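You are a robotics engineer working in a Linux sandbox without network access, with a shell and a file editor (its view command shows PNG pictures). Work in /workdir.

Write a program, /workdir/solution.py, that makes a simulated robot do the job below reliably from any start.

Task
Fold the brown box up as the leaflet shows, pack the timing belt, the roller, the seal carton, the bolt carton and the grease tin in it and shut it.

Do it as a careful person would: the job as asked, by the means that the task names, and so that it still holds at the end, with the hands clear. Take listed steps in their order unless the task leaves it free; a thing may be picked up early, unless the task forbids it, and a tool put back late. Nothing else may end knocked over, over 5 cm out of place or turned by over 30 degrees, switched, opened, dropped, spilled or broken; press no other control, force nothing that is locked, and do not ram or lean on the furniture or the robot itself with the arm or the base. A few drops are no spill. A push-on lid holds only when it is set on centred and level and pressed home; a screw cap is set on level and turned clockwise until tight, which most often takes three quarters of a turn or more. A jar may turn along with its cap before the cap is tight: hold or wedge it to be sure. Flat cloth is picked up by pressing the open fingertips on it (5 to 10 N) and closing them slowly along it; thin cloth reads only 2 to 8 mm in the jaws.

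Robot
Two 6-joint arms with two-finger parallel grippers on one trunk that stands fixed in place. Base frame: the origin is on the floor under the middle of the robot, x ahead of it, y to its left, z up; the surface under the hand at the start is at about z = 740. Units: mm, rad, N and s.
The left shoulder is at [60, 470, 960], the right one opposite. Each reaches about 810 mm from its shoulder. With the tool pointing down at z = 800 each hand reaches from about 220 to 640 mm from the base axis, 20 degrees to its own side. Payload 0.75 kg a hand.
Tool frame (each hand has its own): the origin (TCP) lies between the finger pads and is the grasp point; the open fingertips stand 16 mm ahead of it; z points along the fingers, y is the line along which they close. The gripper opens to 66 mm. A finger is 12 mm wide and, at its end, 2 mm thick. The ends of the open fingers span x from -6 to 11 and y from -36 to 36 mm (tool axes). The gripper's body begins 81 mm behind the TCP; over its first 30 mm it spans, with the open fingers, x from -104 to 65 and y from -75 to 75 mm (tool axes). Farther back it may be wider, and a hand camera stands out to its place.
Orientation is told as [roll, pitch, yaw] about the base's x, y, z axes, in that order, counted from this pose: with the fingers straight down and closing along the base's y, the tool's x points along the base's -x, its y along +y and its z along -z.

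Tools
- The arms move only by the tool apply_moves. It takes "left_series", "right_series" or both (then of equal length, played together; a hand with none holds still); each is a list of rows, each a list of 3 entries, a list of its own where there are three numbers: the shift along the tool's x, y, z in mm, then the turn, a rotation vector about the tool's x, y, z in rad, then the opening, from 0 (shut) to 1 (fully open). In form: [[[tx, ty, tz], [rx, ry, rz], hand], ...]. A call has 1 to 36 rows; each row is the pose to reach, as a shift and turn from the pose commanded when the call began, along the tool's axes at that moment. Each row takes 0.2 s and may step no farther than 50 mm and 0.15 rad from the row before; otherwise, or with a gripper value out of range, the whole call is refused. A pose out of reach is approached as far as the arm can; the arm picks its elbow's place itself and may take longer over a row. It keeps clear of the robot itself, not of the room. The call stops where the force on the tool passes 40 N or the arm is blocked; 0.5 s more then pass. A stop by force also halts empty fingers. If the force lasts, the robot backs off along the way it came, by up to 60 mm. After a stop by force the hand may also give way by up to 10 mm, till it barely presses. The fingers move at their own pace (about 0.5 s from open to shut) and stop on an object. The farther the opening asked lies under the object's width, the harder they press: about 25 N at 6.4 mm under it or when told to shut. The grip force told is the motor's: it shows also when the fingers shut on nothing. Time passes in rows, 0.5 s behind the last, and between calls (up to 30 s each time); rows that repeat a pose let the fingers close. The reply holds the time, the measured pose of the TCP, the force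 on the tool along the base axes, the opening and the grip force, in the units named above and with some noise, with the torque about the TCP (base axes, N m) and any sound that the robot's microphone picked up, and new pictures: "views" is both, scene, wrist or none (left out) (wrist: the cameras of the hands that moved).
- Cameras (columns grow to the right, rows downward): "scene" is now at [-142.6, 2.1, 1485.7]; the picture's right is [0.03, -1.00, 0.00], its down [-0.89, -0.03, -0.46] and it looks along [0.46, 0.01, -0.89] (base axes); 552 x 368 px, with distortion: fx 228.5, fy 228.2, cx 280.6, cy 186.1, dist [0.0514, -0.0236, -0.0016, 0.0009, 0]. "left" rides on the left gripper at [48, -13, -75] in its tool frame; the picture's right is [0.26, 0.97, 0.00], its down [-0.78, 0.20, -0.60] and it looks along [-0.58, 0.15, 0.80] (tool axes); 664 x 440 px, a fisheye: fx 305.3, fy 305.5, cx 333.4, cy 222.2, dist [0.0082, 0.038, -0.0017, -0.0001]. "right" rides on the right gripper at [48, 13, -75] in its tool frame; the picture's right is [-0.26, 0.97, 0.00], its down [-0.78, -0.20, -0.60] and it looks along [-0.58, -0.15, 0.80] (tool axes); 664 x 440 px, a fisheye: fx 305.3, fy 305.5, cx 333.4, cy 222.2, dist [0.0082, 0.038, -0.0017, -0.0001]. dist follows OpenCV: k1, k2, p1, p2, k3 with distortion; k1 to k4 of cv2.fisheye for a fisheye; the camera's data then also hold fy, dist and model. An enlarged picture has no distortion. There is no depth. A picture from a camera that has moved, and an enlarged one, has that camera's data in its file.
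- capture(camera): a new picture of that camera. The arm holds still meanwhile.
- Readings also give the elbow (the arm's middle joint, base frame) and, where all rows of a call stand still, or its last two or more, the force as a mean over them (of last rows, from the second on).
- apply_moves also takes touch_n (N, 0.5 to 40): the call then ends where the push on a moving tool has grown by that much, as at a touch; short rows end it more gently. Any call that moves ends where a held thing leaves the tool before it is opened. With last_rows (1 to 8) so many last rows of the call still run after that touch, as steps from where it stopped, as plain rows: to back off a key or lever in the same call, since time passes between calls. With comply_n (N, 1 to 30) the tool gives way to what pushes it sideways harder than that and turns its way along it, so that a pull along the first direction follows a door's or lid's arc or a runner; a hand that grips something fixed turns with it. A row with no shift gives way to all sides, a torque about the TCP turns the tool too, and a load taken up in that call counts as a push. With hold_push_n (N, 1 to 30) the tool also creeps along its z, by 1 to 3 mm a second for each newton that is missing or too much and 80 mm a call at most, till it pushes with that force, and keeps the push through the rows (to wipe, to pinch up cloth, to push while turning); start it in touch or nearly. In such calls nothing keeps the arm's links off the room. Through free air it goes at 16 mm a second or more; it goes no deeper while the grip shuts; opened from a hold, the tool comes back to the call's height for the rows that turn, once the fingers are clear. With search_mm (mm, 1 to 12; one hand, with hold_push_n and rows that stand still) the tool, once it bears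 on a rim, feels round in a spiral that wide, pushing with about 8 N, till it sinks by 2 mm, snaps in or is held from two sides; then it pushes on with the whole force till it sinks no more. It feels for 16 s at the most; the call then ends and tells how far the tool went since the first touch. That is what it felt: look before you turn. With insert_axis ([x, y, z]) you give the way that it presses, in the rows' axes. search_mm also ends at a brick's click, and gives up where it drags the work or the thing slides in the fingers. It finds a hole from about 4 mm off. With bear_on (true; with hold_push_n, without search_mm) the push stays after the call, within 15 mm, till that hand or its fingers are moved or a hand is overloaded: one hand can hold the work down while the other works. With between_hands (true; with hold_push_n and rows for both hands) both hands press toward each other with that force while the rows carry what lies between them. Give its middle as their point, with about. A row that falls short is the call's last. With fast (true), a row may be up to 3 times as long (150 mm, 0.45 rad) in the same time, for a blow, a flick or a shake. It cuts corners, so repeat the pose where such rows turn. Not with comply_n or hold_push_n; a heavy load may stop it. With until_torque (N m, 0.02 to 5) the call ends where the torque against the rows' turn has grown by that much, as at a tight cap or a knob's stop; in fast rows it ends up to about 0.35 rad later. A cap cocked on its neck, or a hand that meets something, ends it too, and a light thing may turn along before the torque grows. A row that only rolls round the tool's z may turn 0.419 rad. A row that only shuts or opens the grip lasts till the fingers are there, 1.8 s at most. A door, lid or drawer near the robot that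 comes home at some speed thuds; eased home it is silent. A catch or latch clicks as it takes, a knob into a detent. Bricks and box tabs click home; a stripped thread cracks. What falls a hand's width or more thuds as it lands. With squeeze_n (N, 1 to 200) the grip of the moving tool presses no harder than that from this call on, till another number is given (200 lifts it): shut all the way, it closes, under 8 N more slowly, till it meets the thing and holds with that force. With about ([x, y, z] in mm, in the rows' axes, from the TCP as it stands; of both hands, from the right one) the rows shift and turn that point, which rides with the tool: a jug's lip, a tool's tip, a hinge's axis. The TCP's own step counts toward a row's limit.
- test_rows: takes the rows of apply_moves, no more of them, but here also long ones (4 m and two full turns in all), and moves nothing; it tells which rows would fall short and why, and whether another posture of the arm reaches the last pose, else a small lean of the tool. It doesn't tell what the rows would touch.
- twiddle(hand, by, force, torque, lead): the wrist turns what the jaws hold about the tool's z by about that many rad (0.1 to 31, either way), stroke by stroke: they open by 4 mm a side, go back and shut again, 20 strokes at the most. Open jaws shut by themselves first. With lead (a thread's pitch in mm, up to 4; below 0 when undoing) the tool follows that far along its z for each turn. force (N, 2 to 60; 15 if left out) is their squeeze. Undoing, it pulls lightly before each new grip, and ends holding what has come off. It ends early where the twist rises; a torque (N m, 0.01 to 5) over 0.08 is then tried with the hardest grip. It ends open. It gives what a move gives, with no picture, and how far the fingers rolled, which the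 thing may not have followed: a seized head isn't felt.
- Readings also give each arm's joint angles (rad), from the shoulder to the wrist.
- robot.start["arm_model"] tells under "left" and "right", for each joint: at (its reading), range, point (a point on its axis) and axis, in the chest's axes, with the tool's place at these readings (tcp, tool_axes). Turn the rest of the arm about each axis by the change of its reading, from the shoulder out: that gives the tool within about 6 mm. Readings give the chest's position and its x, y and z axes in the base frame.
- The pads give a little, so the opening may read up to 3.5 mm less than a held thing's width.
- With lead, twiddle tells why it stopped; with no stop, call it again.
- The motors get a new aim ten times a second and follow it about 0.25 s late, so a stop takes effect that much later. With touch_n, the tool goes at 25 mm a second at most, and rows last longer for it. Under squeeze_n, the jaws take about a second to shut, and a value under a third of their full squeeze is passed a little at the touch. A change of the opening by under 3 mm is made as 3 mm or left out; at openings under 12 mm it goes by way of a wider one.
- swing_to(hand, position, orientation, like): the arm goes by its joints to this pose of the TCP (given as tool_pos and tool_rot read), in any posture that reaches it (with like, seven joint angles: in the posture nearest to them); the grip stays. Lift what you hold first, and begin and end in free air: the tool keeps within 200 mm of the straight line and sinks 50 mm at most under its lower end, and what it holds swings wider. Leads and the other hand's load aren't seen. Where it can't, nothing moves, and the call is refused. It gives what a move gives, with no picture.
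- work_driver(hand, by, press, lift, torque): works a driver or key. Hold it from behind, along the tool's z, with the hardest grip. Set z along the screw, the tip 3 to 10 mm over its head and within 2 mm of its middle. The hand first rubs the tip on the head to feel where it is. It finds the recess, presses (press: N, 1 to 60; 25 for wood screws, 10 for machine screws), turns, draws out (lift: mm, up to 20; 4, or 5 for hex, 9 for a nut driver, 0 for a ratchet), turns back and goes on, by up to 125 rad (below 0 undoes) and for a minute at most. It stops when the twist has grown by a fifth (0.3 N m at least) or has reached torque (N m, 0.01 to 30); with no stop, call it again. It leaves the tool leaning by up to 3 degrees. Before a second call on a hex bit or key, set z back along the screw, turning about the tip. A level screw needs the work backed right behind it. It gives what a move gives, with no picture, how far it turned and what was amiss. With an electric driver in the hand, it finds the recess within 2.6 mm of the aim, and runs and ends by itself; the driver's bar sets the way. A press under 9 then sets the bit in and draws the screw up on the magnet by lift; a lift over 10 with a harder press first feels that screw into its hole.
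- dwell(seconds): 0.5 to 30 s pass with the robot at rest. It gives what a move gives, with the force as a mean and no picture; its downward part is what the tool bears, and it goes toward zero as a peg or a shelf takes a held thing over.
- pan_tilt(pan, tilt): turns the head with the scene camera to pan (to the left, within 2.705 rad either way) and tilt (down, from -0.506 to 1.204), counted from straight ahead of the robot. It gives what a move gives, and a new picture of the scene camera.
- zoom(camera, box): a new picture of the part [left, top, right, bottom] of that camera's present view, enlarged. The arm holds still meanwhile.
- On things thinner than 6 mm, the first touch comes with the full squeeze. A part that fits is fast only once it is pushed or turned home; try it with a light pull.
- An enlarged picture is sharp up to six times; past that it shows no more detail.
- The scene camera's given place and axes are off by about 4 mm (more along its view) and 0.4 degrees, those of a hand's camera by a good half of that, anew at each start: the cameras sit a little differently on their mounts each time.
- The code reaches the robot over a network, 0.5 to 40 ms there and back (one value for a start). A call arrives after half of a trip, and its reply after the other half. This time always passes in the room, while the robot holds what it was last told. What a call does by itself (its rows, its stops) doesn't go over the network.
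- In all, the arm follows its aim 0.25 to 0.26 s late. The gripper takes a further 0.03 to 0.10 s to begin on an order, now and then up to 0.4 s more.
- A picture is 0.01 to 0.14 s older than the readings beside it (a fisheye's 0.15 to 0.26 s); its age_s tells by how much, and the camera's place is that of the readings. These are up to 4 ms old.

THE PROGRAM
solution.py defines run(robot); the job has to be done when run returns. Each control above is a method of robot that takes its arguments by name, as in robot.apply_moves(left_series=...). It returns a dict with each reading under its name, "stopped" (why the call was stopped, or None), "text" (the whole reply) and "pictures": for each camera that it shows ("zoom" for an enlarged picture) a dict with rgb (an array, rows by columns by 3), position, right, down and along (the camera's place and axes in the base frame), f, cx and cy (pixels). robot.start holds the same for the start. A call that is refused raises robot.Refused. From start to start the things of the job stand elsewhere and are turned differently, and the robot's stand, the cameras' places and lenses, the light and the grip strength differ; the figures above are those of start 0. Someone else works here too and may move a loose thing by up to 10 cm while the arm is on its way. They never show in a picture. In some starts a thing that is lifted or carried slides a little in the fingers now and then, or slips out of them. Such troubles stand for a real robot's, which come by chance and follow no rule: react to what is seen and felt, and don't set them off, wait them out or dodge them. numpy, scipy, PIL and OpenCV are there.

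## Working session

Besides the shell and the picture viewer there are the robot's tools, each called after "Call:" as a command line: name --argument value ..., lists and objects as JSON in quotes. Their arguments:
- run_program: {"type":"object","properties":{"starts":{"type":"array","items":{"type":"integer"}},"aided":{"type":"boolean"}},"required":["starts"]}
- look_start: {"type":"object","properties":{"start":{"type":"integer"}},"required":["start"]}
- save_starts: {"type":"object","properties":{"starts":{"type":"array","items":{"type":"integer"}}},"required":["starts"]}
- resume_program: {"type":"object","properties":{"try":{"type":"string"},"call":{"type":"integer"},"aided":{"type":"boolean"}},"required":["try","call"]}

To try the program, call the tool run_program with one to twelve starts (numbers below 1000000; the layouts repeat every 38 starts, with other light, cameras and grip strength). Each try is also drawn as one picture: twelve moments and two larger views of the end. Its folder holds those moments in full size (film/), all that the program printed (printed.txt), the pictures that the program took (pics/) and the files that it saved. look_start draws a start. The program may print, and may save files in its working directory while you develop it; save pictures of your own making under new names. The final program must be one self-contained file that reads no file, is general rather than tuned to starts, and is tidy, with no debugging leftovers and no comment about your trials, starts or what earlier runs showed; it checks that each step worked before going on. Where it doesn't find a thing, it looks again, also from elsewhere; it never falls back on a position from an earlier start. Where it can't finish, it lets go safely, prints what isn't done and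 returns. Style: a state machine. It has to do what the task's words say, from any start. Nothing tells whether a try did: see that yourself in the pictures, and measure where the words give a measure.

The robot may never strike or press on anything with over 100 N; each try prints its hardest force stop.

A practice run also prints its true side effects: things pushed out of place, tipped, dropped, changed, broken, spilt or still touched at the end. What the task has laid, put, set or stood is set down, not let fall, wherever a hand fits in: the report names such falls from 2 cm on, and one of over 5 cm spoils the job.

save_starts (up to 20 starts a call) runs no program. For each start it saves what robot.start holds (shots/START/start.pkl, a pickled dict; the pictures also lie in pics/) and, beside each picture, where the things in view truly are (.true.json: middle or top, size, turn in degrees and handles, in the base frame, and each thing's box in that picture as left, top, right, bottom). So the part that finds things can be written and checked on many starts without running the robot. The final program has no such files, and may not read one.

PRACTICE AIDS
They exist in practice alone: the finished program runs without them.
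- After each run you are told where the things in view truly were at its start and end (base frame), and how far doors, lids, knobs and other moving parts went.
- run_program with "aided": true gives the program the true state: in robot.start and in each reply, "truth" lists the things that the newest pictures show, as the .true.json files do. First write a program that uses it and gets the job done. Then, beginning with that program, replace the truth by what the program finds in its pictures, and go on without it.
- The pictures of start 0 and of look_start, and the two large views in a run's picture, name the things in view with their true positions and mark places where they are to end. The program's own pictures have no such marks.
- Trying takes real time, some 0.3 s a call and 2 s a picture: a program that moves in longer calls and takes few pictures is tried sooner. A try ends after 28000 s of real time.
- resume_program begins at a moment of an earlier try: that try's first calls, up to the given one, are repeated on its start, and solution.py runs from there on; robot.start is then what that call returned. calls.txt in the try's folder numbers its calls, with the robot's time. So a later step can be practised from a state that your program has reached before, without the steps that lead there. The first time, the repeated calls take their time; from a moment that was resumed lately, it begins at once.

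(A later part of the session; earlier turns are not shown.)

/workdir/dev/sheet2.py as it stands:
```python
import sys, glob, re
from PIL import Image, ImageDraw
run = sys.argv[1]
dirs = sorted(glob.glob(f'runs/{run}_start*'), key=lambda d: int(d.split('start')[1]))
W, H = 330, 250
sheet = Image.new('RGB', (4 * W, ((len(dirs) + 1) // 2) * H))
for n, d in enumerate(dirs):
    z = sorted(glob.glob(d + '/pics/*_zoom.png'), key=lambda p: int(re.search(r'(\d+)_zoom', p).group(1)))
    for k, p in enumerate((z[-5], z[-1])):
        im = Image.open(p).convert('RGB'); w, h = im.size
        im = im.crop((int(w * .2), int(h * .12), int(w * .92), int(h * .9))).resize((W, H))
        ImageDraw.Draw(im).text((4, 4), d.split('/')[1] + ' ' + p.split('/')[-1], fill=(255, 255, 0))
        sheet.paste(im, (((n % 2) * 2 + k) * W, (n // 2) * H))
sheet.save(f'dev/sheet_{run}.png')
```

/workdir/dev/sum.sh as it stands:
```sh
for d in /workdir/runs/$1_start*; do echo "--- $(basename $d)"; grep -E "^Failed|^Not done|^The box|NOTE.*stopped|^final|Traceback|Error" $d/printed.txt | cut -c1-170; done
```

View /workdir/dev/sheet_176.png

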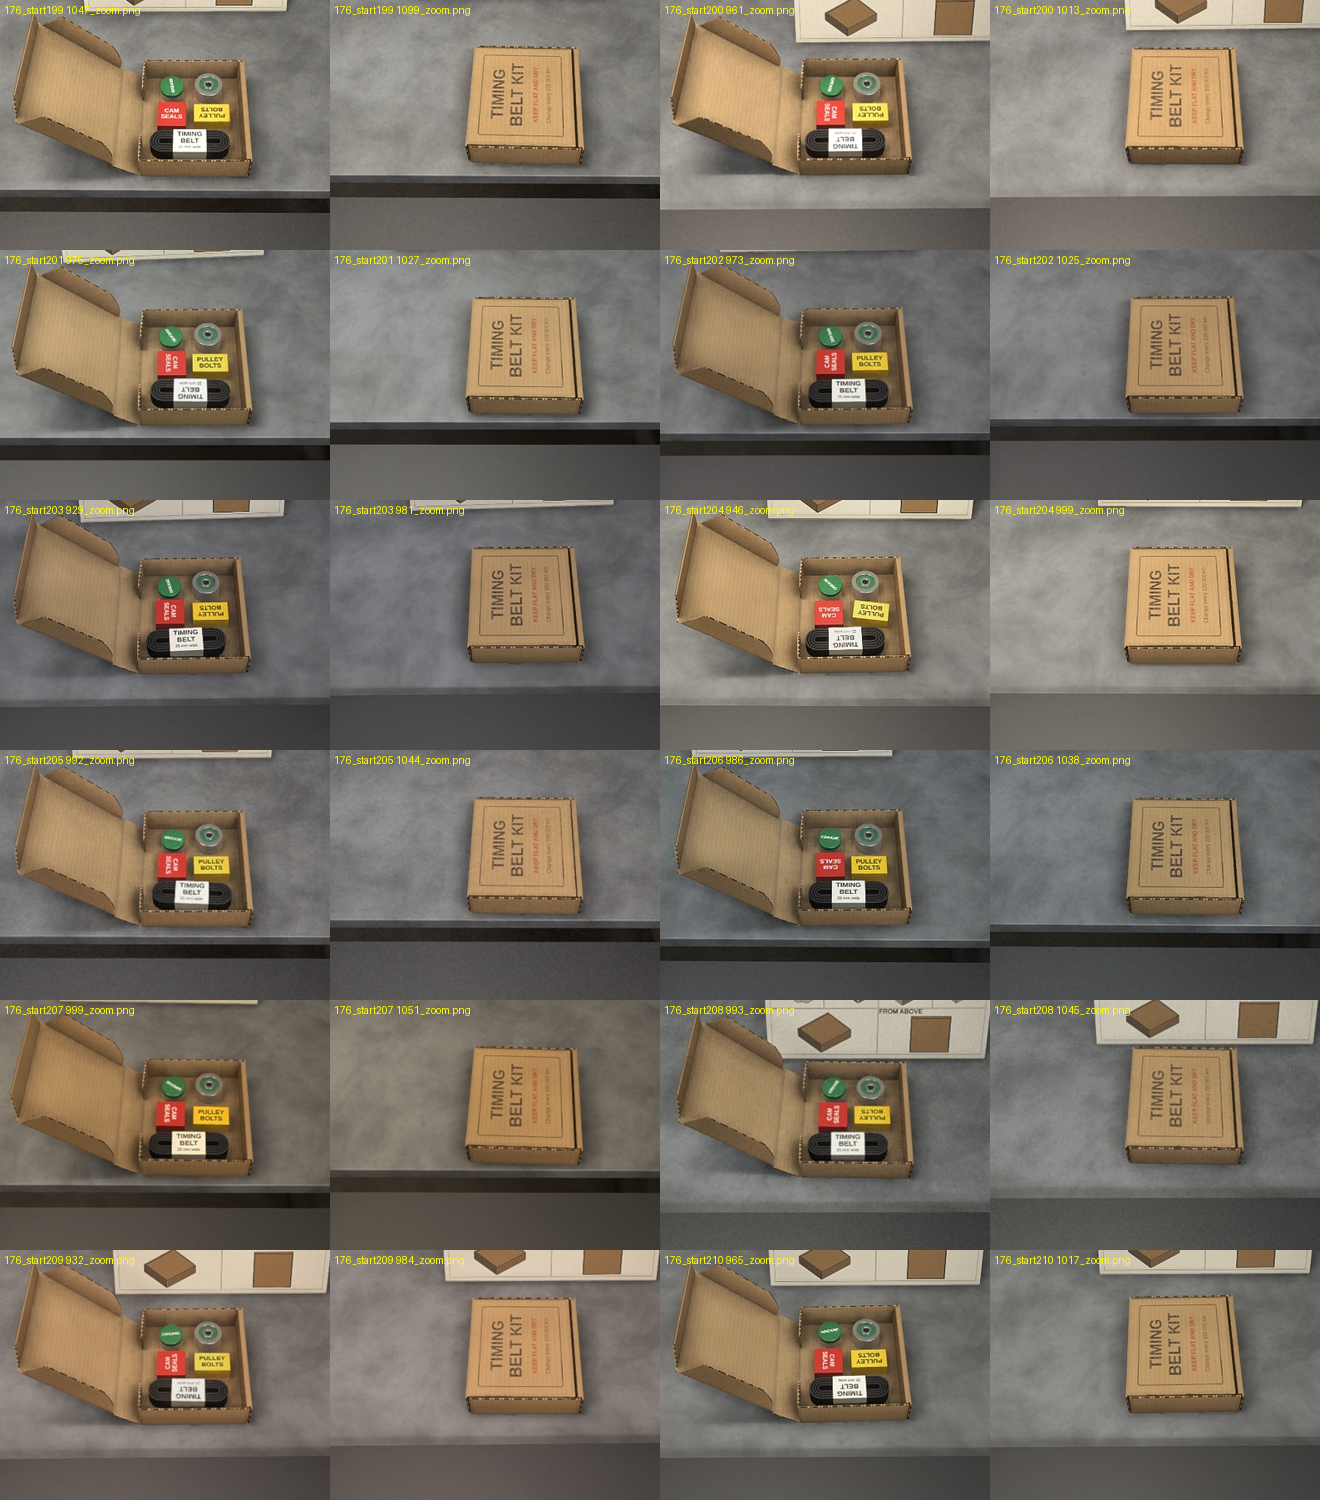

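View /workdir/dev/cmp205.png

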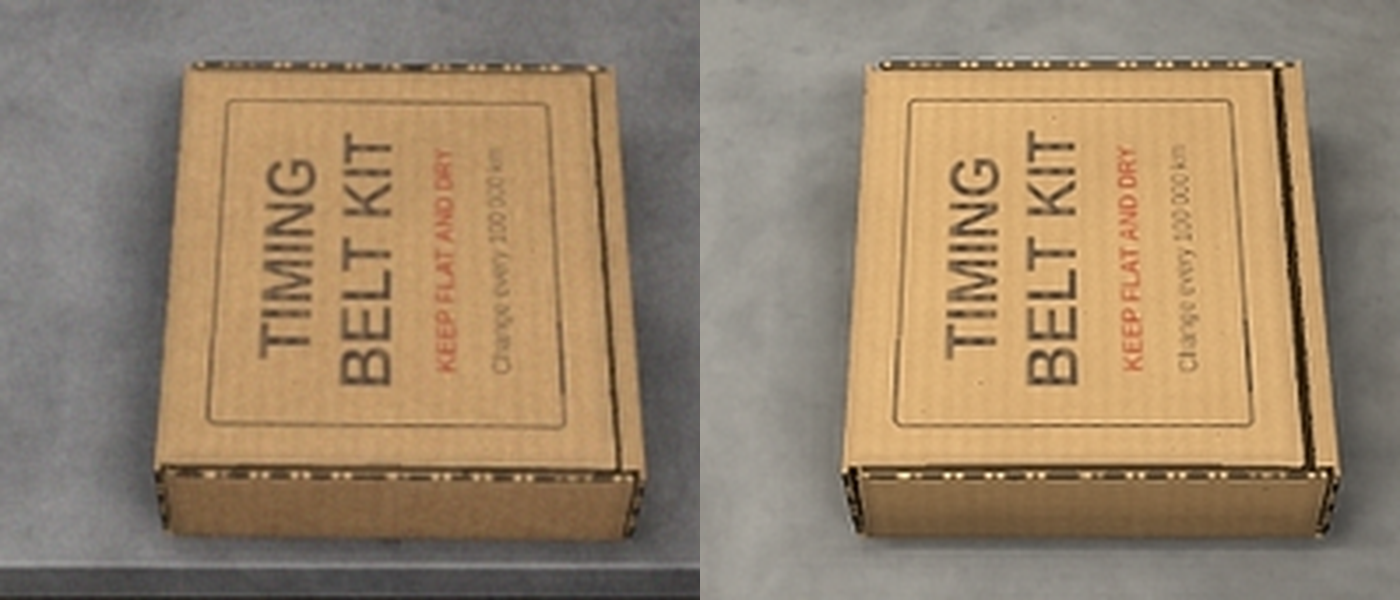

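Call:
run_program --starts '[211,212,213,214,215,216,217,218,219,220,221,222]'

```text
start 211: the program ran to its end; ended at 1705 s after 899 calls; force stops 0; side effects: none; picture: runs/177_start211/film.png
truly, at the start (base frame, mm): brown box middle [429.0, -123.0, 741.0], turned 25.0 degrees; timing belt middle [637.0, -443.0, 753.0], turned 146.0 degrees; brown box inside top [428.0, -121.0, 743.0], turned 25.0 degrees; roller middle [296.0, -400.0, 753.0], turned -13.0 degrees; seal carton middle [421.0, 302.0, 751.0], turned 39.0 degrees; bolt carton middle [514.0, 274.0, 752.0], turned -144.0 degrees; grease tin middle [715.0, 287.0, 752.0], turned -15.0 degrees; brown box left side middle [315.0, -176.0, 741.0], turned to 0.0 degrees (shut 90.0, open 0.0); brown box left front ear middle [364.0, -282.0, 741.0], turned to -0.0 degrees (shut 90.0, open 0.0); brown box front wall middle [477.0, -228.0, 741.0], turned to -0.0 degrees (shut 90.0, open 0.0); brown box wall top middle [489.0, -253.0, 741.0], turned to -0.0 degrees (shut 90.0, open 0.0); brown box left back ear middle [266.0, -71.0, 741.0], turned to 0.0 degrees (shut 90.0, open 0.0); brown box inner wall middle [500.0, -277.0, 741.0], turned to 0.0 degrees (shut 90.0, open 0.0); brown box back wall middle [380.0, -18.0, 741.0], turned to -0.0 degrees (shut 90.0, open 0.0); brown box lid middle [334.0, 82.0, 741.0], turned to 0.0 degrees (shut 90.0, open 0.0); brown box right side middle [543.0, -70.0, 741.0], turned to 0.0 degrees (shut 90.0, open 0.0)
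truly, at the end (base frame, mm): brown box middle [374.0, -20.0, 741.0], turned 0.0 degrees; brown box inside top [374.0, -18.0, 743.0], turned 0.0 degrees; grease tin middle [435.0, 15.0, 755.0], turned 13.0 degrees; vice jaw middle [233.0, -830.0, 950.0], slid to -0.0 (shut 0.0, open 80.0); vice screw bar middle [158.0, -830.0, 926.0], turned to -0.0 degrees (shut 0.0, open 200.0); scrap tray middle [475.0, 660.0, 753.0], turned -90.0 degrees
truly, parts that move: brown box left side turns from 90 (shut) to 0 (open) degrees: 0 at the start, 0 to 159.7 on the way, 89.7 at the end; brown box left front ear turns from 90 (shut) to 0 (open) degrees: -0 at the start, -73.9 to 157.8 on the way, 89.6 at the end; brown box front wall turns from 90 (shut) to 0 (open) degrees: -0 at the start, -0.9 to 90.6 on the way, 89.4 at the end; brown box wall top turns from 90 (shut) to 0 (open) degrees: -0 at the start, -0 to 97.5 on the way, 94 at the end; brown box left back ear turns from 90 (shut) to 0 (open) degrees: 0 at the start, -73.9 to 157.2 on the way, 89.4 at the end; brown box inner wall turns from 90 (shut) to 0 (open) degrees: 0 at the start, 0 to 109.7 on the way, 85.2 at the end; brown box back wall turns from 90 (shut) to 0 (open) degrees: -0 at the start, -0.2 to 90.5 on the way, 87.3 at the end; brown box lid turns from 90 (shut) to 0 (open) degrees: 0 at the start, -0.3 to 92.8 on the way, 92.8 at the end
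The box is folded, packed and shut.

start 212: the program ran to its end; ended at 1787 s after 924 calls; force stops 0; side effects: none; picture: runs/177_start212/film.png
truly, at the start (base frame, mm): brown box middle [482.0, -4.0, 741.0], turned -12.0 degrees; timing belt middle [644.0, -331.0, 753.0], turned 160.0 degrees; brown box inside top [482.0, -2.0, 743.0], turned -12.0 degrees; roller middle [364.0, -315.0, 753.0], turned -45.0 degrees; seal carton middle [511.0, 508.0, 751.0], turned -134.0 degrees; bolt carton middle [446.0, 362.0, 752.0], turned -119.0 degrees; grease tin middle [611.0, 397.0, 752.0], turned -66.0 degrees; brown box left front ear middle [335.0, -93.0, 741.0], turned to -0.0 degrees (shut 90.0, open 0.0); brown box wall top middle [452.0, -144.0, 741.0], turned to -0.0 degrees (shut 90.0, open 0.0); brown box front wall middle [458.0, -117.0, 741.0], turned to -0.0 degrees (shut 90.0, open 0.0); brown box inner wall middle [446.0, -170.0, 741.0], turned to 0.0 degrees (shut 90.0, open 0.0); brown box left side middle [359.0, 22.0, 741.0], turned to 0.0 degrees (shut 90.0, open 0.0); brown box left back ear middle [383.0, 135.0, 741.0], turned to 0.0 degrees (shut 90.0, open 0.0); brown box left lid wing middle [417.0, 244.0, 741.0], turned to 0.0 degrees (shut 90.0, open 0.0); brown box back wall middle [506.0, 109.0, 741.0], turned to -0.0 degrees (shut 90.0, open 0.0); brown box right front ear middle [580.0, -145.0, 741.0], turned to -0.0 degrees (shut 90.0, open 0.0)
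truly, at the end (base frame, mm): brown box middle [383.0, -25.0, 741.0], turned 0.0 degrees; brown box inside top [383.0, -23.0, 743.0], turned 0.0 degrees; roller middle [445.0, -54.0, 756.0], turned 135.0 degrees; grease tin middle [445.0, 14.0, 755.0], turned -8.0 degrees; vice jaw middle [283.0, -730.0, 950.0], slid to -0.0 (shut 0.0, open 80.0); vice screw bar middle [208.0, -730.0, 926.0], turned to -0.0 degrees (shut 0.0, open 200.0)
truly, parts that move: brown box left front ear turns from 90 (shut) to 0 (open) degrees: -0 at the start, -70 to 144.4 on the way, 89.6 at the end; brown box wall top turns from 90 (shut) to 0 (open) degrees: -0 at the start, -0 to 97.4 on the way, 93.5 at the end; brown box front wall turns from 90 (shut) to 0 (open) degrees: -0 at the start, -0.2 to 90.6 on the way, 89.4 at the end; brown box inner wall turns from 90 (shut) to 0 (open) degrees: 0 at the start, 0 to 109.7 on the way, 85.6 at the end; brown box left side turns from 90 (shut) to 0 (open) degrees: 0 at the start, 0 to 158.6 on the way, 89.6 at the end; brown box left back ear turns from 90 (shut) to 0 (open) degrees: 0 at the start, -69.9 to 156.7 on the way, 89.4 at the end; brown box left lid wing turns from 90 (shut) to 0 (open) degrees: 0 at the start, 0 to 160.1 on the way, 89.4 at the end; brown box back wall turns from 90 (shut) to 0 (open) degrees: -0 at the start, -0.2 to 90.5 on the way, 87.4 at the end
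The box is folded, packed and shut.

start 213: the program ran to its end; ended at 1911 s after 989 calls; force stops 1, the hardest at 40 N; side effects: none; picture: runs/177_start213/film.png
truly, at the start (base frame, mm): brown box middle [440.0, 3.0, 741.0], turned 4.0 degrees; timing belt middle [516.0, -339.0, 753.0], turned 76.0 degrees; brown box inside top [440.0, 4.0, 743.0], turned 4.0 degrees; roller middle [605.0, -318.0, 753.0], turned 121.0 degrees; seal carton middle [320.0, 528.0, 751.0], turned 10.0 degrees; bolt carton middle [766.0, 384.0, 752.0], turned 44.0 degrees; grease tin middle [666.0, 448.0, 752.0], turned 56.0 degrees; brown box left side middle [315.0, -6.0, 741.0], turned to 0.0 degrees (shut 90.0, open 0.0); brown box left front ear middle [323.0, -123.0, 741.0], turned to -0.0 degrees (shut 90.0, open 0.0); brown box front wall middle [448.0, -113.0, 741.0], turned to -0.0 degrees (shut 90.0, open 0.0); brown box wall top middle [450.0, -140.0, 741.0], turned to -0.0 degrees (shut 90.0, open 0.0); brown box inner wall middle [452.0, -167.0, 741.0], turned to 0.0 degrees (shut 90.0, open 0.0); brown box lid flap middle [417.0, 334.0, 741.0], turned to 0.0 degrees (shut 90.0, open 0.0); brown box left back ear middle [307.0, 109.0, 741.0], turned to 0.0 degrees (shut 90.0, open 0.0); brown box lid middle [425.0, 228.0, 741.0], turned to 0.0 degrees (shut 90.0, open 0.0); brown box back wall middle [432.0, 118.0, 741.0], turned to -0.0 degrees (shut 90.0, open 0.0)
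truly, at the end (base frame, mm): brown box middle [383.0, -20.0, 741.0], turned 0.0 degrees; brown box inside top [383.0, -19.0, 743.0], turned 0.0 degrees; grease tin middle [446.0, 15.0, 755.0], turned 9.0 degrees; vice jaw middle [283.0, -680.0, 950.0], slid to -0.0 (shut 0.0, open 80.0); vice screw bar middle [208.0, -680.0, 926.0], turned to -0.0 degrees (shut 0.0, open 200.0)
truly, parts that move: brown box left side turns from 90 (shut) to 0 (open) degrees: 0 at the start, 0 to 159.8 on the way, 89.7 at the end; brown box left front ear turns from 90 (shut) to 0 (open) degrees: -0 at the start, -75 to 148 on the way, 89.6 at the end; brown box front wall turns from 90 (shut) to 0 (open) degrees: -0 at the start, -0.2 to 90.6 on the way, 89.4 at the end; brown box wall top turns from 90 (shut) to 0 (open) degrees: -0 at the start, -0 to 97.5 on the way, 93.9 at the end; brown box inner wall turns from 90 (shut) to 0 (open) degrees: 0 at the start, 0 to 110.2 on the way, 85.3 at the end; brown box lid flap turns from 90 (shut) to 0 (open) degrees: 0 at the start, 0 to 110.8 on the way, 86.7 at the end; brown box left back ear turns from 90 (shut) to 0 (open) degrees: 0 at the start, -74.9 to 161.8 on the way, 89.4 at the end; brown box lid turns from 90 (shut) to 0 (open) degrees: 0 at the start, -0.4 to 92.9 on the way, 92.9 at the end
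Failed to raise the near side: a move was stopped: stopped in row 5 (right hand): the force on the tool passed its limit at 40 N (the readings are from after the stop); the commanded pose is now the measured one.
Failed to pack the grease tin: a part slipped out of the fingers.
Failed to pack the grease tin: the grease tin is not where it was.
The box is folded, packed and shut.

start 214: the program ran to its end; ended at 1846 s after 952 calls; force stops 2, the hardest at 40 N; side effects: none; picture: runs/177_start214/film.png
truly, at the start (base frame, mm): brown box middle [309.0, -85.0, 741.0], turned -23.0 degrees; timing belt middle [425.0, -370.0, 753.0], turned 26.0 degrees; brown box inside top [310.0, -83.0, 743.0], turned -23.0 degrees; roller middle [393.0, -485.0, 753.0], turned -64.0 degrees; seal carton middle [313.0, 342.0, 751.0], turned 4.0 degrees; bolt carton middle [484.0, 385.0, 752.0], turned 175.0 degrees; grease tin middle [623.0, 253.0, 752.0], turned -175.0 degrees; brown box lid middle [397.0, 124.0, 741.0], turned to 0.0 degrees (shut 90.0, open 0.0); brown box left lid wing middle [292.0, 172.0, 741.0], turned to 0.0 degrees (shut 90.0, open 0.0); brown box back wall middle [354.0, 22.0, 741.0], turned to -0.0 degrees (shut 90.0, open 0.0); brown box left back ear middle [239.0, 70.0, 741.0], turned to 0.0 degrees (shut 90.0, open 0.0); brown box lid flap middle [439.0, 221.0, 741.0], turned to 0.0 degrees (shut 90.0, open 0.0); brown box front wall middle [264.0, -191.0, 741.0], turned to -0.0 degrees (shut 90.0, open 0.0); brown box right side middle [425.0, -134.0, 741.0], turned to 0.0 degrees (shut 90.0, open 0.0); brown box wall top middle [253.0, -217.0, 741.0], turned to -0.0 degrees (shut 90.0, open 0.0); brown box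 right front ear middle [379.0, -242.0, 741.0], turned to -0.0 degrees (shut 90.0, open 0.0)
truly, at the end (base frame, mm): brown box middle [377.0, -21.0, 741.0], turned -1.0 degrees; timing belt middle [324.0, -7.0, 756.0], turned 90.0 degrees; brown box inside top [377.0, -19.0, 743.0], turned -1.0 degrees; roller middle [437.0, -50.0, 756.0], turned 115.0 degrees; seal carton middle [382.0, 19.0, 754.0], turned -2.0 degrees; bolt carton middle [379.0, -52.0, 755.0], turned -91.0 degrees; grease tin middle [442.0, 18.0, 755.0], turned -121.0 degrees; vice jaw middle [183.0, -780.0, 950.0], slid to -0.0 (shut 0.0, open 80.0); vice screw bar middle [108.0, -780.0, 926.0], turned to -0.0 degrees (shut 0.0, open 200.0); scrap tray middle [425.0, 710.0, 753.0], turned -90.0 degrees
truly, parts that move: brown box lid turns from 90 (shut) to 0 (open) degrees: 0 at the start, -0.4 to 92.9 on the way, 92.9 at the end; brown box left lid wing turns from 90 (shut) to 0 (open) degrees: 0 at the start, 0 to 159.4 on the way, 88.8 at the end; brown box back wall turns from 90 (shut) to 0 (open) degrees: -0 at the start, -0.2 to 90.5 on the way, 87.3 at the end; brown box left back ear turns from 90 (shut) to 0 (open) degrees: 0 at the start, -69.1 to 156.9 on the way, 89.4 at the end; brown box lid flap turns from 90 (shut) to 0 (open) degrees: 0 at the start, 0 to 110.4 on the way, 86.7 at the end; brown box front wall turns from 90 (shut) to 0 (open) degrees: -0 at the start, -0.2 to 90.6 on the way, 89.4 at the end; brown box right side turns from 90 (shut) to 0 (open) degrees: 0 at the start, 0 to 160 on the way, 89.7 at the end; brown box wall top turns from 90 (shut) to 0 (open) degrees: -0 at the start, -0 to 97.6 on the way, 94 at the end
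Failed to raise the near side: a move was stopped: stopped in row 9 (left hand): the force on the tool passed its limit at 40 N (the readings are from after the stop); the commanded pose is now the measured one.
Failed to raise the near wing: a move was stopped: stopped in row 3 (left hand): the force on the tool passed its limit at 40 N (the readings are from after the stop); the commanded pose is now the measured one.
The box is folded, packed and shut.

start 215: the program ran to its end; ended at 1726 s after 903 calls; force stops 0; side effects: none; picture: runs/177_start215/film.png
truly, at the start (base frame, mm): brown box middle [374.0, -213.0, 741.0], turned -7.0 degrees; timing belt middle [560.0, -484.0, 753.0], turned -148.0 degrees; brown box inside top [374.0, -211.0, 743.0], turned -7.0 degrees; roller middle [357.0, -438.0, 753.0], turned -145.0 degrees; seal carton middle [600.0, 130.0, 751.0], turned -18.0 degrees; bolt carton middle [432.0, 269.0, 752.0], turned 15.0 degrees; grease tin middle [294.0, 265.0, 752.0], turned -24.0 degrees; brown box left lid wing middle [286.0, 29.0, 741.0], turned to 0.0 degrees (shut 90.0, open 0.0); brown box lid middle [400.0, 12.0, 741.0], turned to 0.0 degrees (shut 90.0, open 0.0); brown box lid flap middle [413.0, 117.0, 741.0], turned to 0.0 degrees (shut 90.0, open 0.0); brown box left back ear middle [263.0, -84.0, 741.0], turned to 0.0 degrees (shut 90.0, open 0.0); brown box back wall middle [388.0, -98.0, 741.0], turned to -0.0 degrees (shut 90.0, open 0.0); brown box front wall middle [361.0, -328.0, 741.0], turned to -0.0 degrees (shut 90.0, open 0.0); brown box wall top middle [357.0, -355.0, 741.0], turned to -0.0 degrees (shut 90.0, open 0.0); brown box right front ear middle [485.0, -344.0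, 741.0], turned to -0.0 degrees (shut 90.0, open 0.0); brown box right lid wing middle [516.0, 2.0, 741.0], turned to 0.0 degrees (shut 90.0, open 0.0)
truly, at the end (base frame, mm): brown box middle [371.0, -13.0, 741.0], turned 1.0 degrees; brown box inside top [370.0, -12.0, 743.0], turned 1.0 degrees; grease tin middle [427.0, 26.0, 755.0], turned 155.0 degrees; scrap tray middle [475.0, 610.0, 753.0], turned -90.0 degrees; vice jaw middle [233.0, -880.0, 950.0], slid to -0.0 (shut 0.0, open 80.0); vice screw bar middle [158.0, -880.0, 926.0], turned to -0.0 degrees (shut 0.0, open 200.0)
truly, parts that move: brown box left lid wing turns from 90 (shut) to 0 (open) degrees: 0 at the start, 0 to 158.4 on the way, 89 at the end; brown box lid turns from 90 (shut) to 0 (open) degrees: 0 at the start, -0.7 to 92.9 on the way, 92.9 at the end; brown box lid flap turns from 90 (shut) to 0 (open) degrees: 0 at the start, 0 to 108.6 on the way, 86.7 at the end; brown box left back ear turns from 90 (shut) to 0 (open) degrees: 0 at the start, -70.6 to 157.8 on the way, 89.4 at the end; brown box back wall turns from 90 (shut) to 0 (open) degrees: -0 at the start, -0.2 to 90.5 on the way, 87.3 at the end; brown box front wall turns from 90 (shut) to 0 (open) degrees: -0 at the start, -1.5 to 90.6 on the way, 89.4 at the end; brown box wall top turns from 90 (shut) to 0 (open) degrees: -0 at the start, -0.1 to 97.8 on the way, 94.2 at the end; brown box right front ear turns from 90 (shut) to 0 (open) degrees: -0 at the start, -77.1 to 145.4 on the way, 89.6 at the end
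The box is folded, packed and shut.

start 216: the program ran to its end; ended at 1728 s after 919 calls; force stops 0; side effects: none; picture: runs/177_start216/film.png
truly, at the start (base frame, mm): brown box middle [321.0, -64.0, 741.0], turned 20.0 degrees; timing belt middle [577.0, -356.0, 753.0], turned 16.0 degrees; brown box inside top [321.0, -62.0, 743.0], turned 20.0 degrees; roller middle [377.0, -410.0, 753.0], turned 27.0 degrees; seal carton middle [520.0, 386.0, 751.0], turned -82.0 degrees; bolt carton middle [410.0, 319.0, 752.0], turned -171.0 degrees; grease tin middle [310.0, 393.0, 752.0], turned 83.0 degrees; brown box front wall middle [361.0, -173.0, 741.0], turned to -0.0 degrees (shut 90.0, open 0.0); brown box wall top middle [371.0, -198.0, 741.0], turned to -0.0 degrees (shut 90.0, open 0.0); brown box inner wall middle [380.0, -224.0, 741.0], turned to -0.0 degrees (shut 90.0, open 0.0); brown box right front ear middle [480.0, -131.0, 741.0], turned to -0.0 degrees (shut 90.0, open 0.0); brown box left front ear middle [244.0, -218.0, 741.0], turned to -0.0 degrees (shut 90.0, open 0.0); brown box right side middle [439.0, -21.0, 741.0], turned to 0.0 degrees (shut 90.0, open 0.0); brown box left side middle [203.0, -108.0, 741.0], turned to 0.0 degrees (shut 90.0, open 0.0); brown box right lid wing middle [350.0, 191.0, 741.0], turned to 0.0 degrees (shut 90.0, open 0.0); brown box back wall middle [281.0, 45.0, 741.0], turned to -0.0 degrees (shut 90.0, open 0.0)
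truly, at the end (base frame, mm): brown box middle [379.0, -28.0, 741.0], turned 0.0 degrees; brown box inside top [379.0, -27.0, 743.0], turned 0.0 degrees; grease tin middle [441.0, 9.0, 755.0], turned -100.0 degrees; vice jaw middle [183.0, -780.0, 950.0], slid to -0.0 (shut 0.0, open 80.0); vice screw bar middle [108.0, -780.0, 926.0], turned to -0.0 degrees (shut 0.0, open 200.0); scrap tray middle [425.0, 710.0, 753.0], turned -90.0 degrees
truly, parts that move: brown box front wall turns from 90 (shut) to 0 (open) degrees: -0 at the start, -0.2 to 90.7 on the way, 89.4 at the end; brown box wall top turns from 90 (shut) to 0 (open) degrees: -0 at the start, -0.1 to 97.7 on the way, 93.6 at the end; brown box inner wall turns from 90 (shut) to 0 (open) degrees: -0 at the start, -0 to 109.8 on the way, 85.5 at the end; brown box right front ear turns from 90 (shut) to 0 (open) degrees: -0 at the start, -74.5 to 145.3 on the way, 89.6 at the end; brown box left front ear turns from 90 (shut) to 0 (open) degrees: -0 at the start, -68.5 to 143.8 on the way, 89.6 at the end; brown box right side turns from 90 (shut) to 0 (open) degrees: 0 at the start, 0 to 159.8 on the way, 89.6 at the end; brown box left side turns from 90 (shut) to 0 (open) degrees: 0 at the start, 0 to 158.2 on the way, 89.6 at the end; brown box right lid wing turns from 90 (shut) to 0 (open) degrees: 0 at the start, 0 to 159.7 on the way, 88.1 at the end
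The box is folded, packed and shut.

start 217: the program ran to its end; ended at 1837 s after 983 calls; force stops 0; side effects: none; picture: runs/177_start217/film.png
truly, at the start (base frame, mm): brown box middle [476.0, -119.0, 741.0], turned 9.0 degrees; timing belt middle [748.0, -345.0, 753.0], turned 158.0 degrees; brown box inside top [476.0, -117.0, 743.0], turned 9.0 degrees; roller middle [459.0, -399.0, 753.0], turned -120.0 degrees; seal carton middle [610.0, 334.0, 751.0], turned 52.0 degrees; bolt carton middle [494.0, 454.0, 752.0], turned 177.0 degrees; grease tin middle [309.0, 256.0, 752.0], turned -16.0 degrees; brown box left lid wing middle [328.0, 91.0, 741.0], turned to 0.0 degrees (shut 90.0, open 0.0); brown box lid middle [443.0, 105.0, 741.0], turned to 0.0 degrees (shut 90.0, open 0.0); brown box lid flap middle [427.0, 210.0, 741.0], turned to 0.0 degrees (shut 90.0, open 0.0); brown box left back ear middle [335.0, -24.0, 741.0], turned to 0.0 degrees (shut 90.0, open 0.0); brown box left side middle [352.0, -138.0, 741.0], turned to 0.0 degrees (shut 90.0, open 0.0); brown box back wall middle [459.0, -5.0, 741.0], turned to -0.0 degrees (shut 90.0, open 0.0); brown box left front ear middle [370.0, -254.0, 741.0], turned to -0.0 degrees (shut 90.0, open 0.0); brown box right lid wing middle [556.0, 125.0, 741.0], turned to 0.0 degrees (shut 90.0, open 0.0); brown box front wall middle [494.0, -233.0, 741.0], turned to -0.0 degrees (shut 90.0, open 0.0)
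truly, at the end (base frame, mm): brown box middle [384.0, -23.0, 741.0], turned -1.0 degrees; brown box inside top [384.0, -21.0, 743.0], turned -1.0 degrees; grease tin middle [447.0, 15.0, 755.0], turned 164.0 degrees; vice jaw middle [283.0, -780.0, 950.0], slid to -0.0 (shut 0.0, open 80.0); vice screw bar middle [208.0, -780.0, 926.0], turned to -0.0 degrees (shut 0.0, open 200.0); scrap tray middle [525.0, 710.0, 753.0], turned -90.0 degrees
truly, parts that move: brown box left lid wing turns from 90 (shut) to 0 (open) degrees: 0 at the start, 0 to 157.9 on the way, 89 at the end; brown box lid turns from 90 (shut) to 0 (open) degrees: 0 at the start, -0.4 to 92.8 on the way, 92.8 at the end; brown box lid flap turns from 90 (shut) to 0 (open) degrees: 0 at the start, 0 to 109 on the way, 86.8 at the end; brown box left back ear turns from 90 (shut) to 0 (open) degrees: 0 at the start, -71.2 to 158.1 on the way, 89.4 at the end; brown box left side turns from 90 (shut) to 0 (open) degrees: 0 at the start, 0 to 158.8 on the way, 89.6 at the end; brown box back wall turns from 90 (shut) to 0 (open) degrees: -0 at the start, -0.2 to 90.5 on the way, 87.4 at the end; brown box left front ear turns from 90 (shut) to 0 (open) degrees: -0 at the start, -71.2 to 144.9 on the way, 89.6 at the end; brown box right lid wing turns from 90 (shut) to 0 (open) degrees: 0 at the start, 0 to 163.4 on the way, 91.7 at the end
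The box is folded, packed and shut.

start 218: the program ran to its end; ended at 1806 s after 966 calls; force stops 0; side effects: none; picture: runs/177_start218/film.png
truly, at the start (base frame, mm): brown box middle [425.0, -70.0, 741.0], turned 9.0 degrees; timing belt middle [369.0, -468.0, 753.0], turned -127.0 degrees; brown box inside top [425.0, -68.0, 743.0], turned 9.0 degrees; roller middle [286.0, -343.0, 753.0], turned 166.0 degrees; seal carton middle [301.0, 333.0, 751.0], turned 172.0 degrees; bolt carton middle [540.0, 248.0, 752.0], turned -73.0 degrees; grease tin middle [691.0, 218.0, 752.0], turned -120.0 degrees; brown box left lid wing middle [275.0, 139.0, 741.0], turned to 0.0 degrees (shut 90.0, open 0.0); brown box lid middle [390.0, 154.0, 741.0], turned to 0.0 degrees (shut 90.0, open 0.0); brown box back wall middle [407.0, 45.0, 741.0], turned to -0.0 degrees (shut 90.0, open 0.0); brown box left back ear middle [283.0, 25.0, 741.0], turned to 0.0 degrees (shut 90.0, open 0.0); brown box left side middle [301.0, -89.0, 741.0], turned to 0.0 degrees (shut 90.0, open 0.0); brown box left front ear middle [319.0, -205.0, 741.0], turned to -0.0 degrees (shut 90.0, open 0.0); brown box lid flap middle [374.0, 259.0, 741.0], turned to 0.0 degrees (shut 90.0, open 0.0); brown box right lid wing middle [504.0, 175.0, 741.0], turned to 0.0 degrees (shut 90.0, open 0.0); brown box front wall middle [442.0, -184.0, 741.0], turned to -0.0 degrees (shut 90.0, open 0.0)
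truly, at the end (base frame, mm): brown box middle [376.0, -26.0, 741.0], turned -1.0 degrees; brown box inside top [376.0, -24.0, 743.0], turned -1.0 degrees; grease tin middle [440.0, 11.0, 755.0], turned -92.0 degrees; vice jaw middle [233.0, -830.0, 950.0], slid to -0.0 (shut 0.0, open 80.0); vice screw bar middle [158.0, -830.0, 926.0], turned to -0.0 degrees (shut 0.0, open 200.0); scrap tray middle [475.0, 660.0, 753.0], turned -90.0 degrees
truly, parts that move: brown box left lid wing turns from 90 (shut) to 0 (open) degrees: 0 at the start, 0 to 160.1 on the way, 88.5 at the end; brown box lid turns from 90 (shut) to 0 (open) degrees: 0 at the start, -0.3 to 92.9 on the way, 92.9 at the end; brown box back wall turns from 90 (shut) to 0 (open) degrees: -0 at the start, -0.2 to 90.5 on the way, 87.3 at the end; brown box left back ear turns from 90 (shut) to 0 (open) degrees: 0 at the start, -68.5 to 159.1 on the way, 89.4 at the end; brown box left side turns from 90 (shut) to 0 (open) degrees: 0 at the start, 0 to 158.3 on the way, 89.6 at the end; brown box left front ear turns from 90 (shut) to 0 (open) degrees: -0 at the start, -68.5 to 147 on the way, 89.6 at the end; brown box lid flap turns from 90 (shut) to 0 (open) degrees: 0 at the start, 0 to 110.1 on the way, 86.6 at the end; brown box right lid wing turns from 90 (shut) to 0 (open) degrees: 0 at the start, 0 to 167.3 on the way, 87.8 at the end
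The box is folded, packed and shut.

start 219: the program ran to its end; ended at 1741 s after 938 calls; force stops 0; side effects: none; picture: runs/177_start219/film.png
truly, at the start (base frame, mm): brown box middle [395.0, -95.0, 741.0], turned -3.0 degrees; timing belt middle [595.0, -370.0, 753.0], turned 148.0 degrees; brown box inside top [395.0, -93.0, 743.0], turned -3.0 degrees; roller middle [399.0, -370.0, 753.0], turned 14.0 degrees; seal carton middle [591.0, 353.0, 751.0], turned -133.0 degrees; bolt carton middle [318.0, 371.0, 752.0], turned 151.0 degrees; grease tin middle [624.0, 256.0, 752.0], turned 129.0 degrees; brown box lid middle [405.0, 131.0, 741.0], turned to 0.0 degrees (shut 90.0, open 0.0); brown box lid flap middle [411.0, 237.0, 741.0], turned to 0.0 degrees (shut 90.0, open 0.0); brown box left lid wing middle [290.0, 140.0, 741.0], turned to 0.0 degrees (shut 90.0, open 0.0); brown box right lid wing middle [521.0, 129.0, 741.0], turned to 0.0 degrees (shut 90.0, open 0.0); brown box back wall middle [400.0, 21.0, 741.0], turned to -0.0 degrees (shut 90.0, open 0.0); brown box left back ear middle [275.0, 26.0, 741.0], turned to 0.0 degrees (shut 90.0, open 0.0); brown box left front ear middle [264.0, -206.0, 741.0], turned to -0.0 degrees (shut 90.0, open 0.0); brown box left side middle [269.0, -89.0, 741.0], turned to 0.0 degrees (shut 90.0, open 0.0); brown box front wall middle [389.0, -211.0, 741.0], turned to -0.0 degrees (shut 90.0, open 0.0)
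truly, at the end (base frame, mm): brown box middle [382.0, -17.0, 741.0], turned 0.0 degrees; brown box inside top [382.0, -16.0, 743.0], turned 0.0 degrees; grease tin middle [441.0, 21.0, 755.0], turned 8.0 degrees; vice jaw middle [283.0, -780.0, 950.0], slid to -0.0 (shut 0.0, open 80.0); vice screw bar middle [208.0, -780.0, 926.0], turned to -0.0 degrees (shut 0.0, open 200.0); scrap tray middle [525.0, 710.0, 753.0], turned -90.0 degrees
truly, parts that move: brown box lid turns from 90 (shut) to 0 (open) degrees: 0 at the start, -0.4 to 90 on the way, 90 at the end; brown box lid flap turns from 90 (shut) to 0 (open) degrees: 0 at the start, 0 to 109.2 on the way, 90.1 at the end; brown box left lid wing turns from 90 (shut) to 0 (open) degrees: 0 at the start, 0 to 160.2 on the way, 89 at the end; brown box right lid wing turns from 90 (shut) to 0 (open) degrees: 0 at the start, 0 to 165 on the way, 88.5 at the end; brown box back wall turns from 90 (shut) to 0 (open) degrees: -0 at the start, -0.2 to 90.5 on the way, 90 at the end; brown box left back ear turns from 90 (shut) to 0 (open) degrees: 0 at the start, -71 to 158.7 on the way, 89.6 at the end; brown box left front ear turns from 90 (shut) to 0 (open) degrees: -0 at the start, -71.1 to 143.5 on the way, 89.6 at the end; brown box left side turns from 90 (shut) to 0 (open) degrees: 0 at the start, 0 to 158.8 on the way, 88.9 at the end
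The box is folded, packed and shut.

start 220: the program ran to its end; ended at 1804 s after 950 calls; force stops 0; side effects: none; picture: runs/177_start220/film.png
truly, at the start (base frame, mm): brown box middle [337.0, -106.0, 741.0], turned -10.0 degrees; timing belt middle [652.0, -430.0, 753.0], turned -155.0 degrees; brown box inside top [337.0, -104.0, 743.0], turned -10.0 degrees; roller middle [357.0, -468.0, 753.0], turned 38.0 degrees; seal carton middle [357.0, 333.0, 751.0], turned 170.0 degrees; bolt carton middle [453.0, 356.0, 752.0], turned -92.0 degrees; grease tin middle [528.0, 246.0, 752.0], turned -17.0 degrees; brown box front wall middle [318.0, -220.0, 741.0], turned to -0.0 degrees (shut 90.0, open 0.0); brown box wall top middle [313.0, -247.0, 741.0], turned to -0.0 degrees (shut 90.0, open 0.0); brown box inner wall middle [309.0, -273.0, 741.0], turned to 0.0 degrees (shut 90.0, open 0.0); brown box lid middle [374.0, 118.0, 741.0], turned to 0.0 degrees (shut 90.0, open 0.0); brown box back wall middle [356.0, 9.0, 741.0], turned to -0.0 degrees (shut 90.0, open 0.0); brown box left side middle [213.0, -85.0, 741.0], turned to 0.0 degrees (shut 90.0, open 0.0); brown box left front ear middle [194.0, -201.0, 741.0], turned to -0.0 degrees (shut 90.0, open 0.0); brown box right side middle [461.0, -126.0, 741.0], turned to 0.0 degrees (shut 90.0, open 0.0); brown box right front ear middle [441.0, -242.0, 741.0], turned to -0.0 degrees (shut 90.0, open 0.0)
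truly, at the end (base frame, mm): brown box middle [377.0, -15.0, 741.0], turned 0.0 degrees; brown box inside top [377.0, -14.0, 743.0], turned 0.0 degrees; grease tin middle [440.0, 23.0, 755.0], turned 72.0 degrees; vice jaw middle [183.0, -830.0, 950.0], slid to -0.0 (shut 0.0, open 80.0); scrap tray middle [425.0, 660.0, 753.0], turned -90.0 degrees
truly, parts that move: brown box front wall turns from 90 (shut) to 0 (open) degrees: -0 at the start, -0.2 to 90.6 on the way, 89.4 at the end; brown box wall top turns from 90 (shut) to 0 (open) degrees: -0 at the start, -0 to 97.6 on the way, 93.4 at the end; brown box inner wall turns from 90 (shut) to 0 (open) degrees: 0 at the start, 0 to 109.7 on the way, 85.8 at the end; brown box lid turns from 90 (shut) to 0 (open) degrees: 0 at the start, -0.4 to 92.8 on the way, 92.8 at the end; brown box back wall turns from 90 (shut) to 0 (open) degrees: -0 at the start, -0.2 to 90.5 on the way, 87.4 at the end; brown box left side turns from 90 (shut) to 0 (open) degrees: 0 at the start, 0 to 158.3 on the way, 89.6 at the end; brown box left front ear turns from 90 (shut) to 0 (open) degrees: -0 at the start, -68.6 to 145.2 on the way, 89.6 at the end; brown box right side turns from 90 (shut) to 0 (open) degrees: 0 at the start, 0 to 160.4 on the way, 89.6 at the end
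Failed to raise the far side: the bolt carton is not in the fingers.
The box is folded, packed and shut.

start 221: the program ran to its end; ended at 1836 s after 967 calls; force stops 0; side effects: none; picture: runs/177_start221/film.png
truly, at the start (base frame, mm): brown box middle [403.0, -238.0, 741.0], turned 21.0 degrees; timing belt middle [629.0, -506.0, 753.0], turned 154.0 degrees; brown box inside top [402.0, -236.0, 743.0], turned 21.0 degrees; roller middle [390.0, -529.0, 753.0], turned 55.0 degrees; seal carton middle [318.0, 240.0, 751.0], turned -83.0 degrees; bolt carton middle [442.0, 252.0, 752.0], turned -106.0 degrees; grease tin middle [580.0, 241.0, 752.0], turned 78.0 degrees; brown box lid middle [320.0, -27.0, 741.0], turned to 0.0 degrees (shut 90.0, open 0.0); brown box right lid wing middle [427.0, 18.0, 741.0], turned to 0.0 degrees (shut 90.0, open 0.0); brown box lid flap middle [281.0, 72.0, 741.0], turned to 0.0 degrees (shut 90.0, open 0.0); brown box back wall middle [361.0, -130.0, 741.0], turned to -0.0 degrees (shut 90.0, open 0.0); brown box left front ear middle [329.0, -393.0, 741.0], turned to -0.0 degrees (shut 90.0, open 0.0); brown box left lid wing middle [211.0, -66.0, 741.0], turned to 0.0 degrees (shut 90.0, open 0.0); brown box right back ear middle [478.0, -85.0, 741.0], turned to 0.0 degrees (shut 90.0, open 0.0); brown box front wall middle [445.0, -346.0, 741.0], turned to -0.0 degrees (shut 90.0, open 0.0); brown box left side middle [286.0, -284.0, 741.0], turned to 0.0 degrees (shut 90.0, open 0.0)
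truly, at the end (base frame, mm): brown box inside top [378.0, -29.0, 743.0], turned 1.0 degrees; grease tin middle [441.0, 10.0, 755.0], turned 55.0 degrees; scrap tray middle [475.0, 610.0, 753.0], turned -90.0 degrees; vice jaw middle [233.0, -880.0, 950.0], slid to -0.0 (shut 0.0, open 80.0); vice screw bar middle [158.0, -880.0, 926.0], turned to -0.0 degrees (shut 0.0, open 200.0)
truly, parts that move: brown box lid turns from 90 (shut) to 0 (open) degrees: 0 at the start, -0.3 to 94.7 on the way, 94.6 at the end; brown box right lid wing turns from 90 (shut) to 0 (open) degrees: 0 at the start, 0 to 160.1 on the way, 87.8 at the end; brown box lid flap turns from 90 (shut) to 0 (open) degrees: 0 at the start, 0 to 112.2 on the way, 85 at the end; brown box back wall turns from 90 (shut) to 0 (open) degrees: -0 at the start, -0.2 to 90.5 on the way, 87.5 at the end; brown box left front ear turns from 90 (shut) to 0 (open) degrees: -0 at the start, -70.5 to 144.7 on the way, 89.6 at the end; brown box left lid wing turns from 90 (shut) to 0 (open) degrees: 0 at the start, 0 to 161.8 on the way, 89.7 at the end; brown box right back ear turns from 90 (shut) to 0 (open) degrees: 0 at the start, -76.3 to 159.2 on the way, 89.4 at the end; brown box front wall turns from 90 (shut) to 0 (open) degrees: -0 at the start, -0.2 to 90.7 on the way, 89.4 at the end
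Failed to pack the bolt carton: the bolt carton is not in the fingers.
Failed to shut the box: the lid does not stay shut.
The box is folded, packed and shut.

start 222: the program ran to its end; ended at 1737 s after 911 calls; force stops 0; side effects: none; picture: runs/177_start222/film.png
truly, at the start (base frame, mm): brown box middle [368.0, -45.0, 741.0], turned -21.0 degrees; timing belt middle [647.0, -354.0, 753.0], turned -2.0 degrees; brown box inside top [369.0, -43.0, 743.0], turned -21.0 degrees; roller middle [304.0, -388.0, 753.0], turned 107.0 degrees; seal carton middle [298.0, 279.0, 751.0], turned -37.0 degrees; bolt carton middle [529.0, 315.0, 752.0], turned -114.0 degrees; grease tin middle [668.0, 396.0, 752.0], turned 122.0 degrees; brown box left back ear middle [291.0, 107.0, 741.0], turned to 0.0 degrees (shut 90.0, open 0.0); brown box left lid wing middle [340.0, 211.0, 741.0], turned to 0.0 degrees (shut 90.0, open 0.0); brown box front wall middle [328.0, -153.0, 741.0], turned to -0.0 degrees (shut 90.0, open 0.0); brown box back wall middle [409.0, 64.0, 741.0], turned to -0.0 degrees (shut 90.0, open 0.0); brown box wall top middle [318.0, -179.0, 741.0], turned to -0.0 degrees (shut 90.0, open 0.0); brown box lid middle [448.0, 167.0, 741.0], turned to 0.0 degrees (shut 90.0, open 0.0); brown box inner wall middle [309.0, -204.0, 741.0], turned to 0.0 degrees (shut 90.0, open 0.0); brown box left side middle [251.0, -1.0, 741.0], turned to 0.0 degrees (shut 90.0, open 0.0); brown box left front ear middle [210.0, -111.0, 741.0], turned to -0.0 degrees (shut 90.0, open 0.0)
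truly, at the end (base frame, mm): brown box middle [380.0, -21.0, 741.0], turned -1.0 degrees; brown box inside top [381.0, -19.0, 743.0], turned -1.0 degrees; roller middle [443.0, -49.0, 756.0], turned -30.0 degrees; bolt carton middle [383.0, -51.0, 755.0], turned 89.0 degrees; grease tin middle [443.0, 18.0, 755.0], turned 148.0 degrees; vice jaw middle [233.0, -780.0, 950.0], slid to -0.0 (shut 0.0, open 80.0); vice screw bar middle [158.0, -780.0, 926.0], turned to -0.0 degrees (shut 0.0, open 200.0); scrap tray middle [475.0, 710.0, 753.0], turned -90.0 degrees
truly, parts that move: brown box left back ear turns from 90 (shut) to 0 (open) degrees: 0 at the start, -66.4 to 158.6 on the way, 89.4 at the end; brown box left lid wing turns from 90 (shut) to 0 (open) degrees: 0 at the start, 0 to 162.1 on the way, 90 at the end; brown box front wall turns from 90 (shut) to 0 (open) degrees: -0 at the start, -0.2 to 90.6 on the way, 89.4 at the end; brown box back wall turns from 90 (shut) to 0 (open) degrees: -0 at the start, -0.2 to 90.5 on the way, 87.4 at the end; brown box wall top turns from 90 (shut) to 0 (open) degrees: -0 at the start, -0 to 98.1 on the way, 94.4 at the end; brown box lid turns from 90 (shut) to 0 (open) degrees: 0 at the start, -0.3 to 92.8 on the way, 92.8 at the end; brown box inner wall turns from 90 (shut) to 0 (open) degrees: 0 at the start, -0.2 to 109.4 on the way, 84.8 at the end; brown box left side turns from 90 (shut) to 0 (open) degrees: 0 at the start, 0 to 156.9 on the way, 89.7 at the end
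Failed to pack the roller: a part slipped out of the fingers.
The box is folded, packed and shut.
```

```bash
cd /workdir && python3 dev/sheet2.py 177 && cmp solution.py dev/final_176.py && echo same; sh dev/sum.sh 177 | head -80
```

```text
same
--- 177_start211
The box is folded, packed and shut.
--- 177_start212
The box is folded, packed and shut.
--- 177_start213
Failed to raise the near side: a move was stopped: stopped in row 5 (right hand): the force on the tool passed its limit at 40 N (the readings are from after the stop); t
Failed to pack the grease tin: a part slipped out of the fingers.
Failed to pack the grease tin: the grease tin is not where it was.
The box is folded, packed and shut.
--- 177_start214
Failed to raise the near side: a move was stopped: stopped in row 9 (left hand): the force on the tool passed its limit at 40 N (the readings are from after the stop); th
Failed to raise the near wing: a move was stopped: stopped in row 3 (left hand): the force on the tool passed its limit at 40 N (the readings are from after the stop); th
The box is folded, packed and shut.
--- 177_start215
The box is folded, packed and shut.
--- 177_start216
The box is folded, packed and shut.
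--- 177_start217
The box is folded, packed and shut.
--- 177_start218
The box is folded, packed and shut.
--- 177_start219
The box is folded, packed and shut.
--- 177_start220
Failed to raise the far side: the bolt carton is not in the fingers.
The box is folded, packed and shut.
--- 177_start221
Failed to pack the bolt carton: the bolt carton is not in the fingers.
Failed to shut the box: the lid does not stay shut.
The box is folded, packed and shut.
--- 177_start222
Failed to pack the roller: a part slipped out of the fingers.
The box is folded, packed and shut.
```

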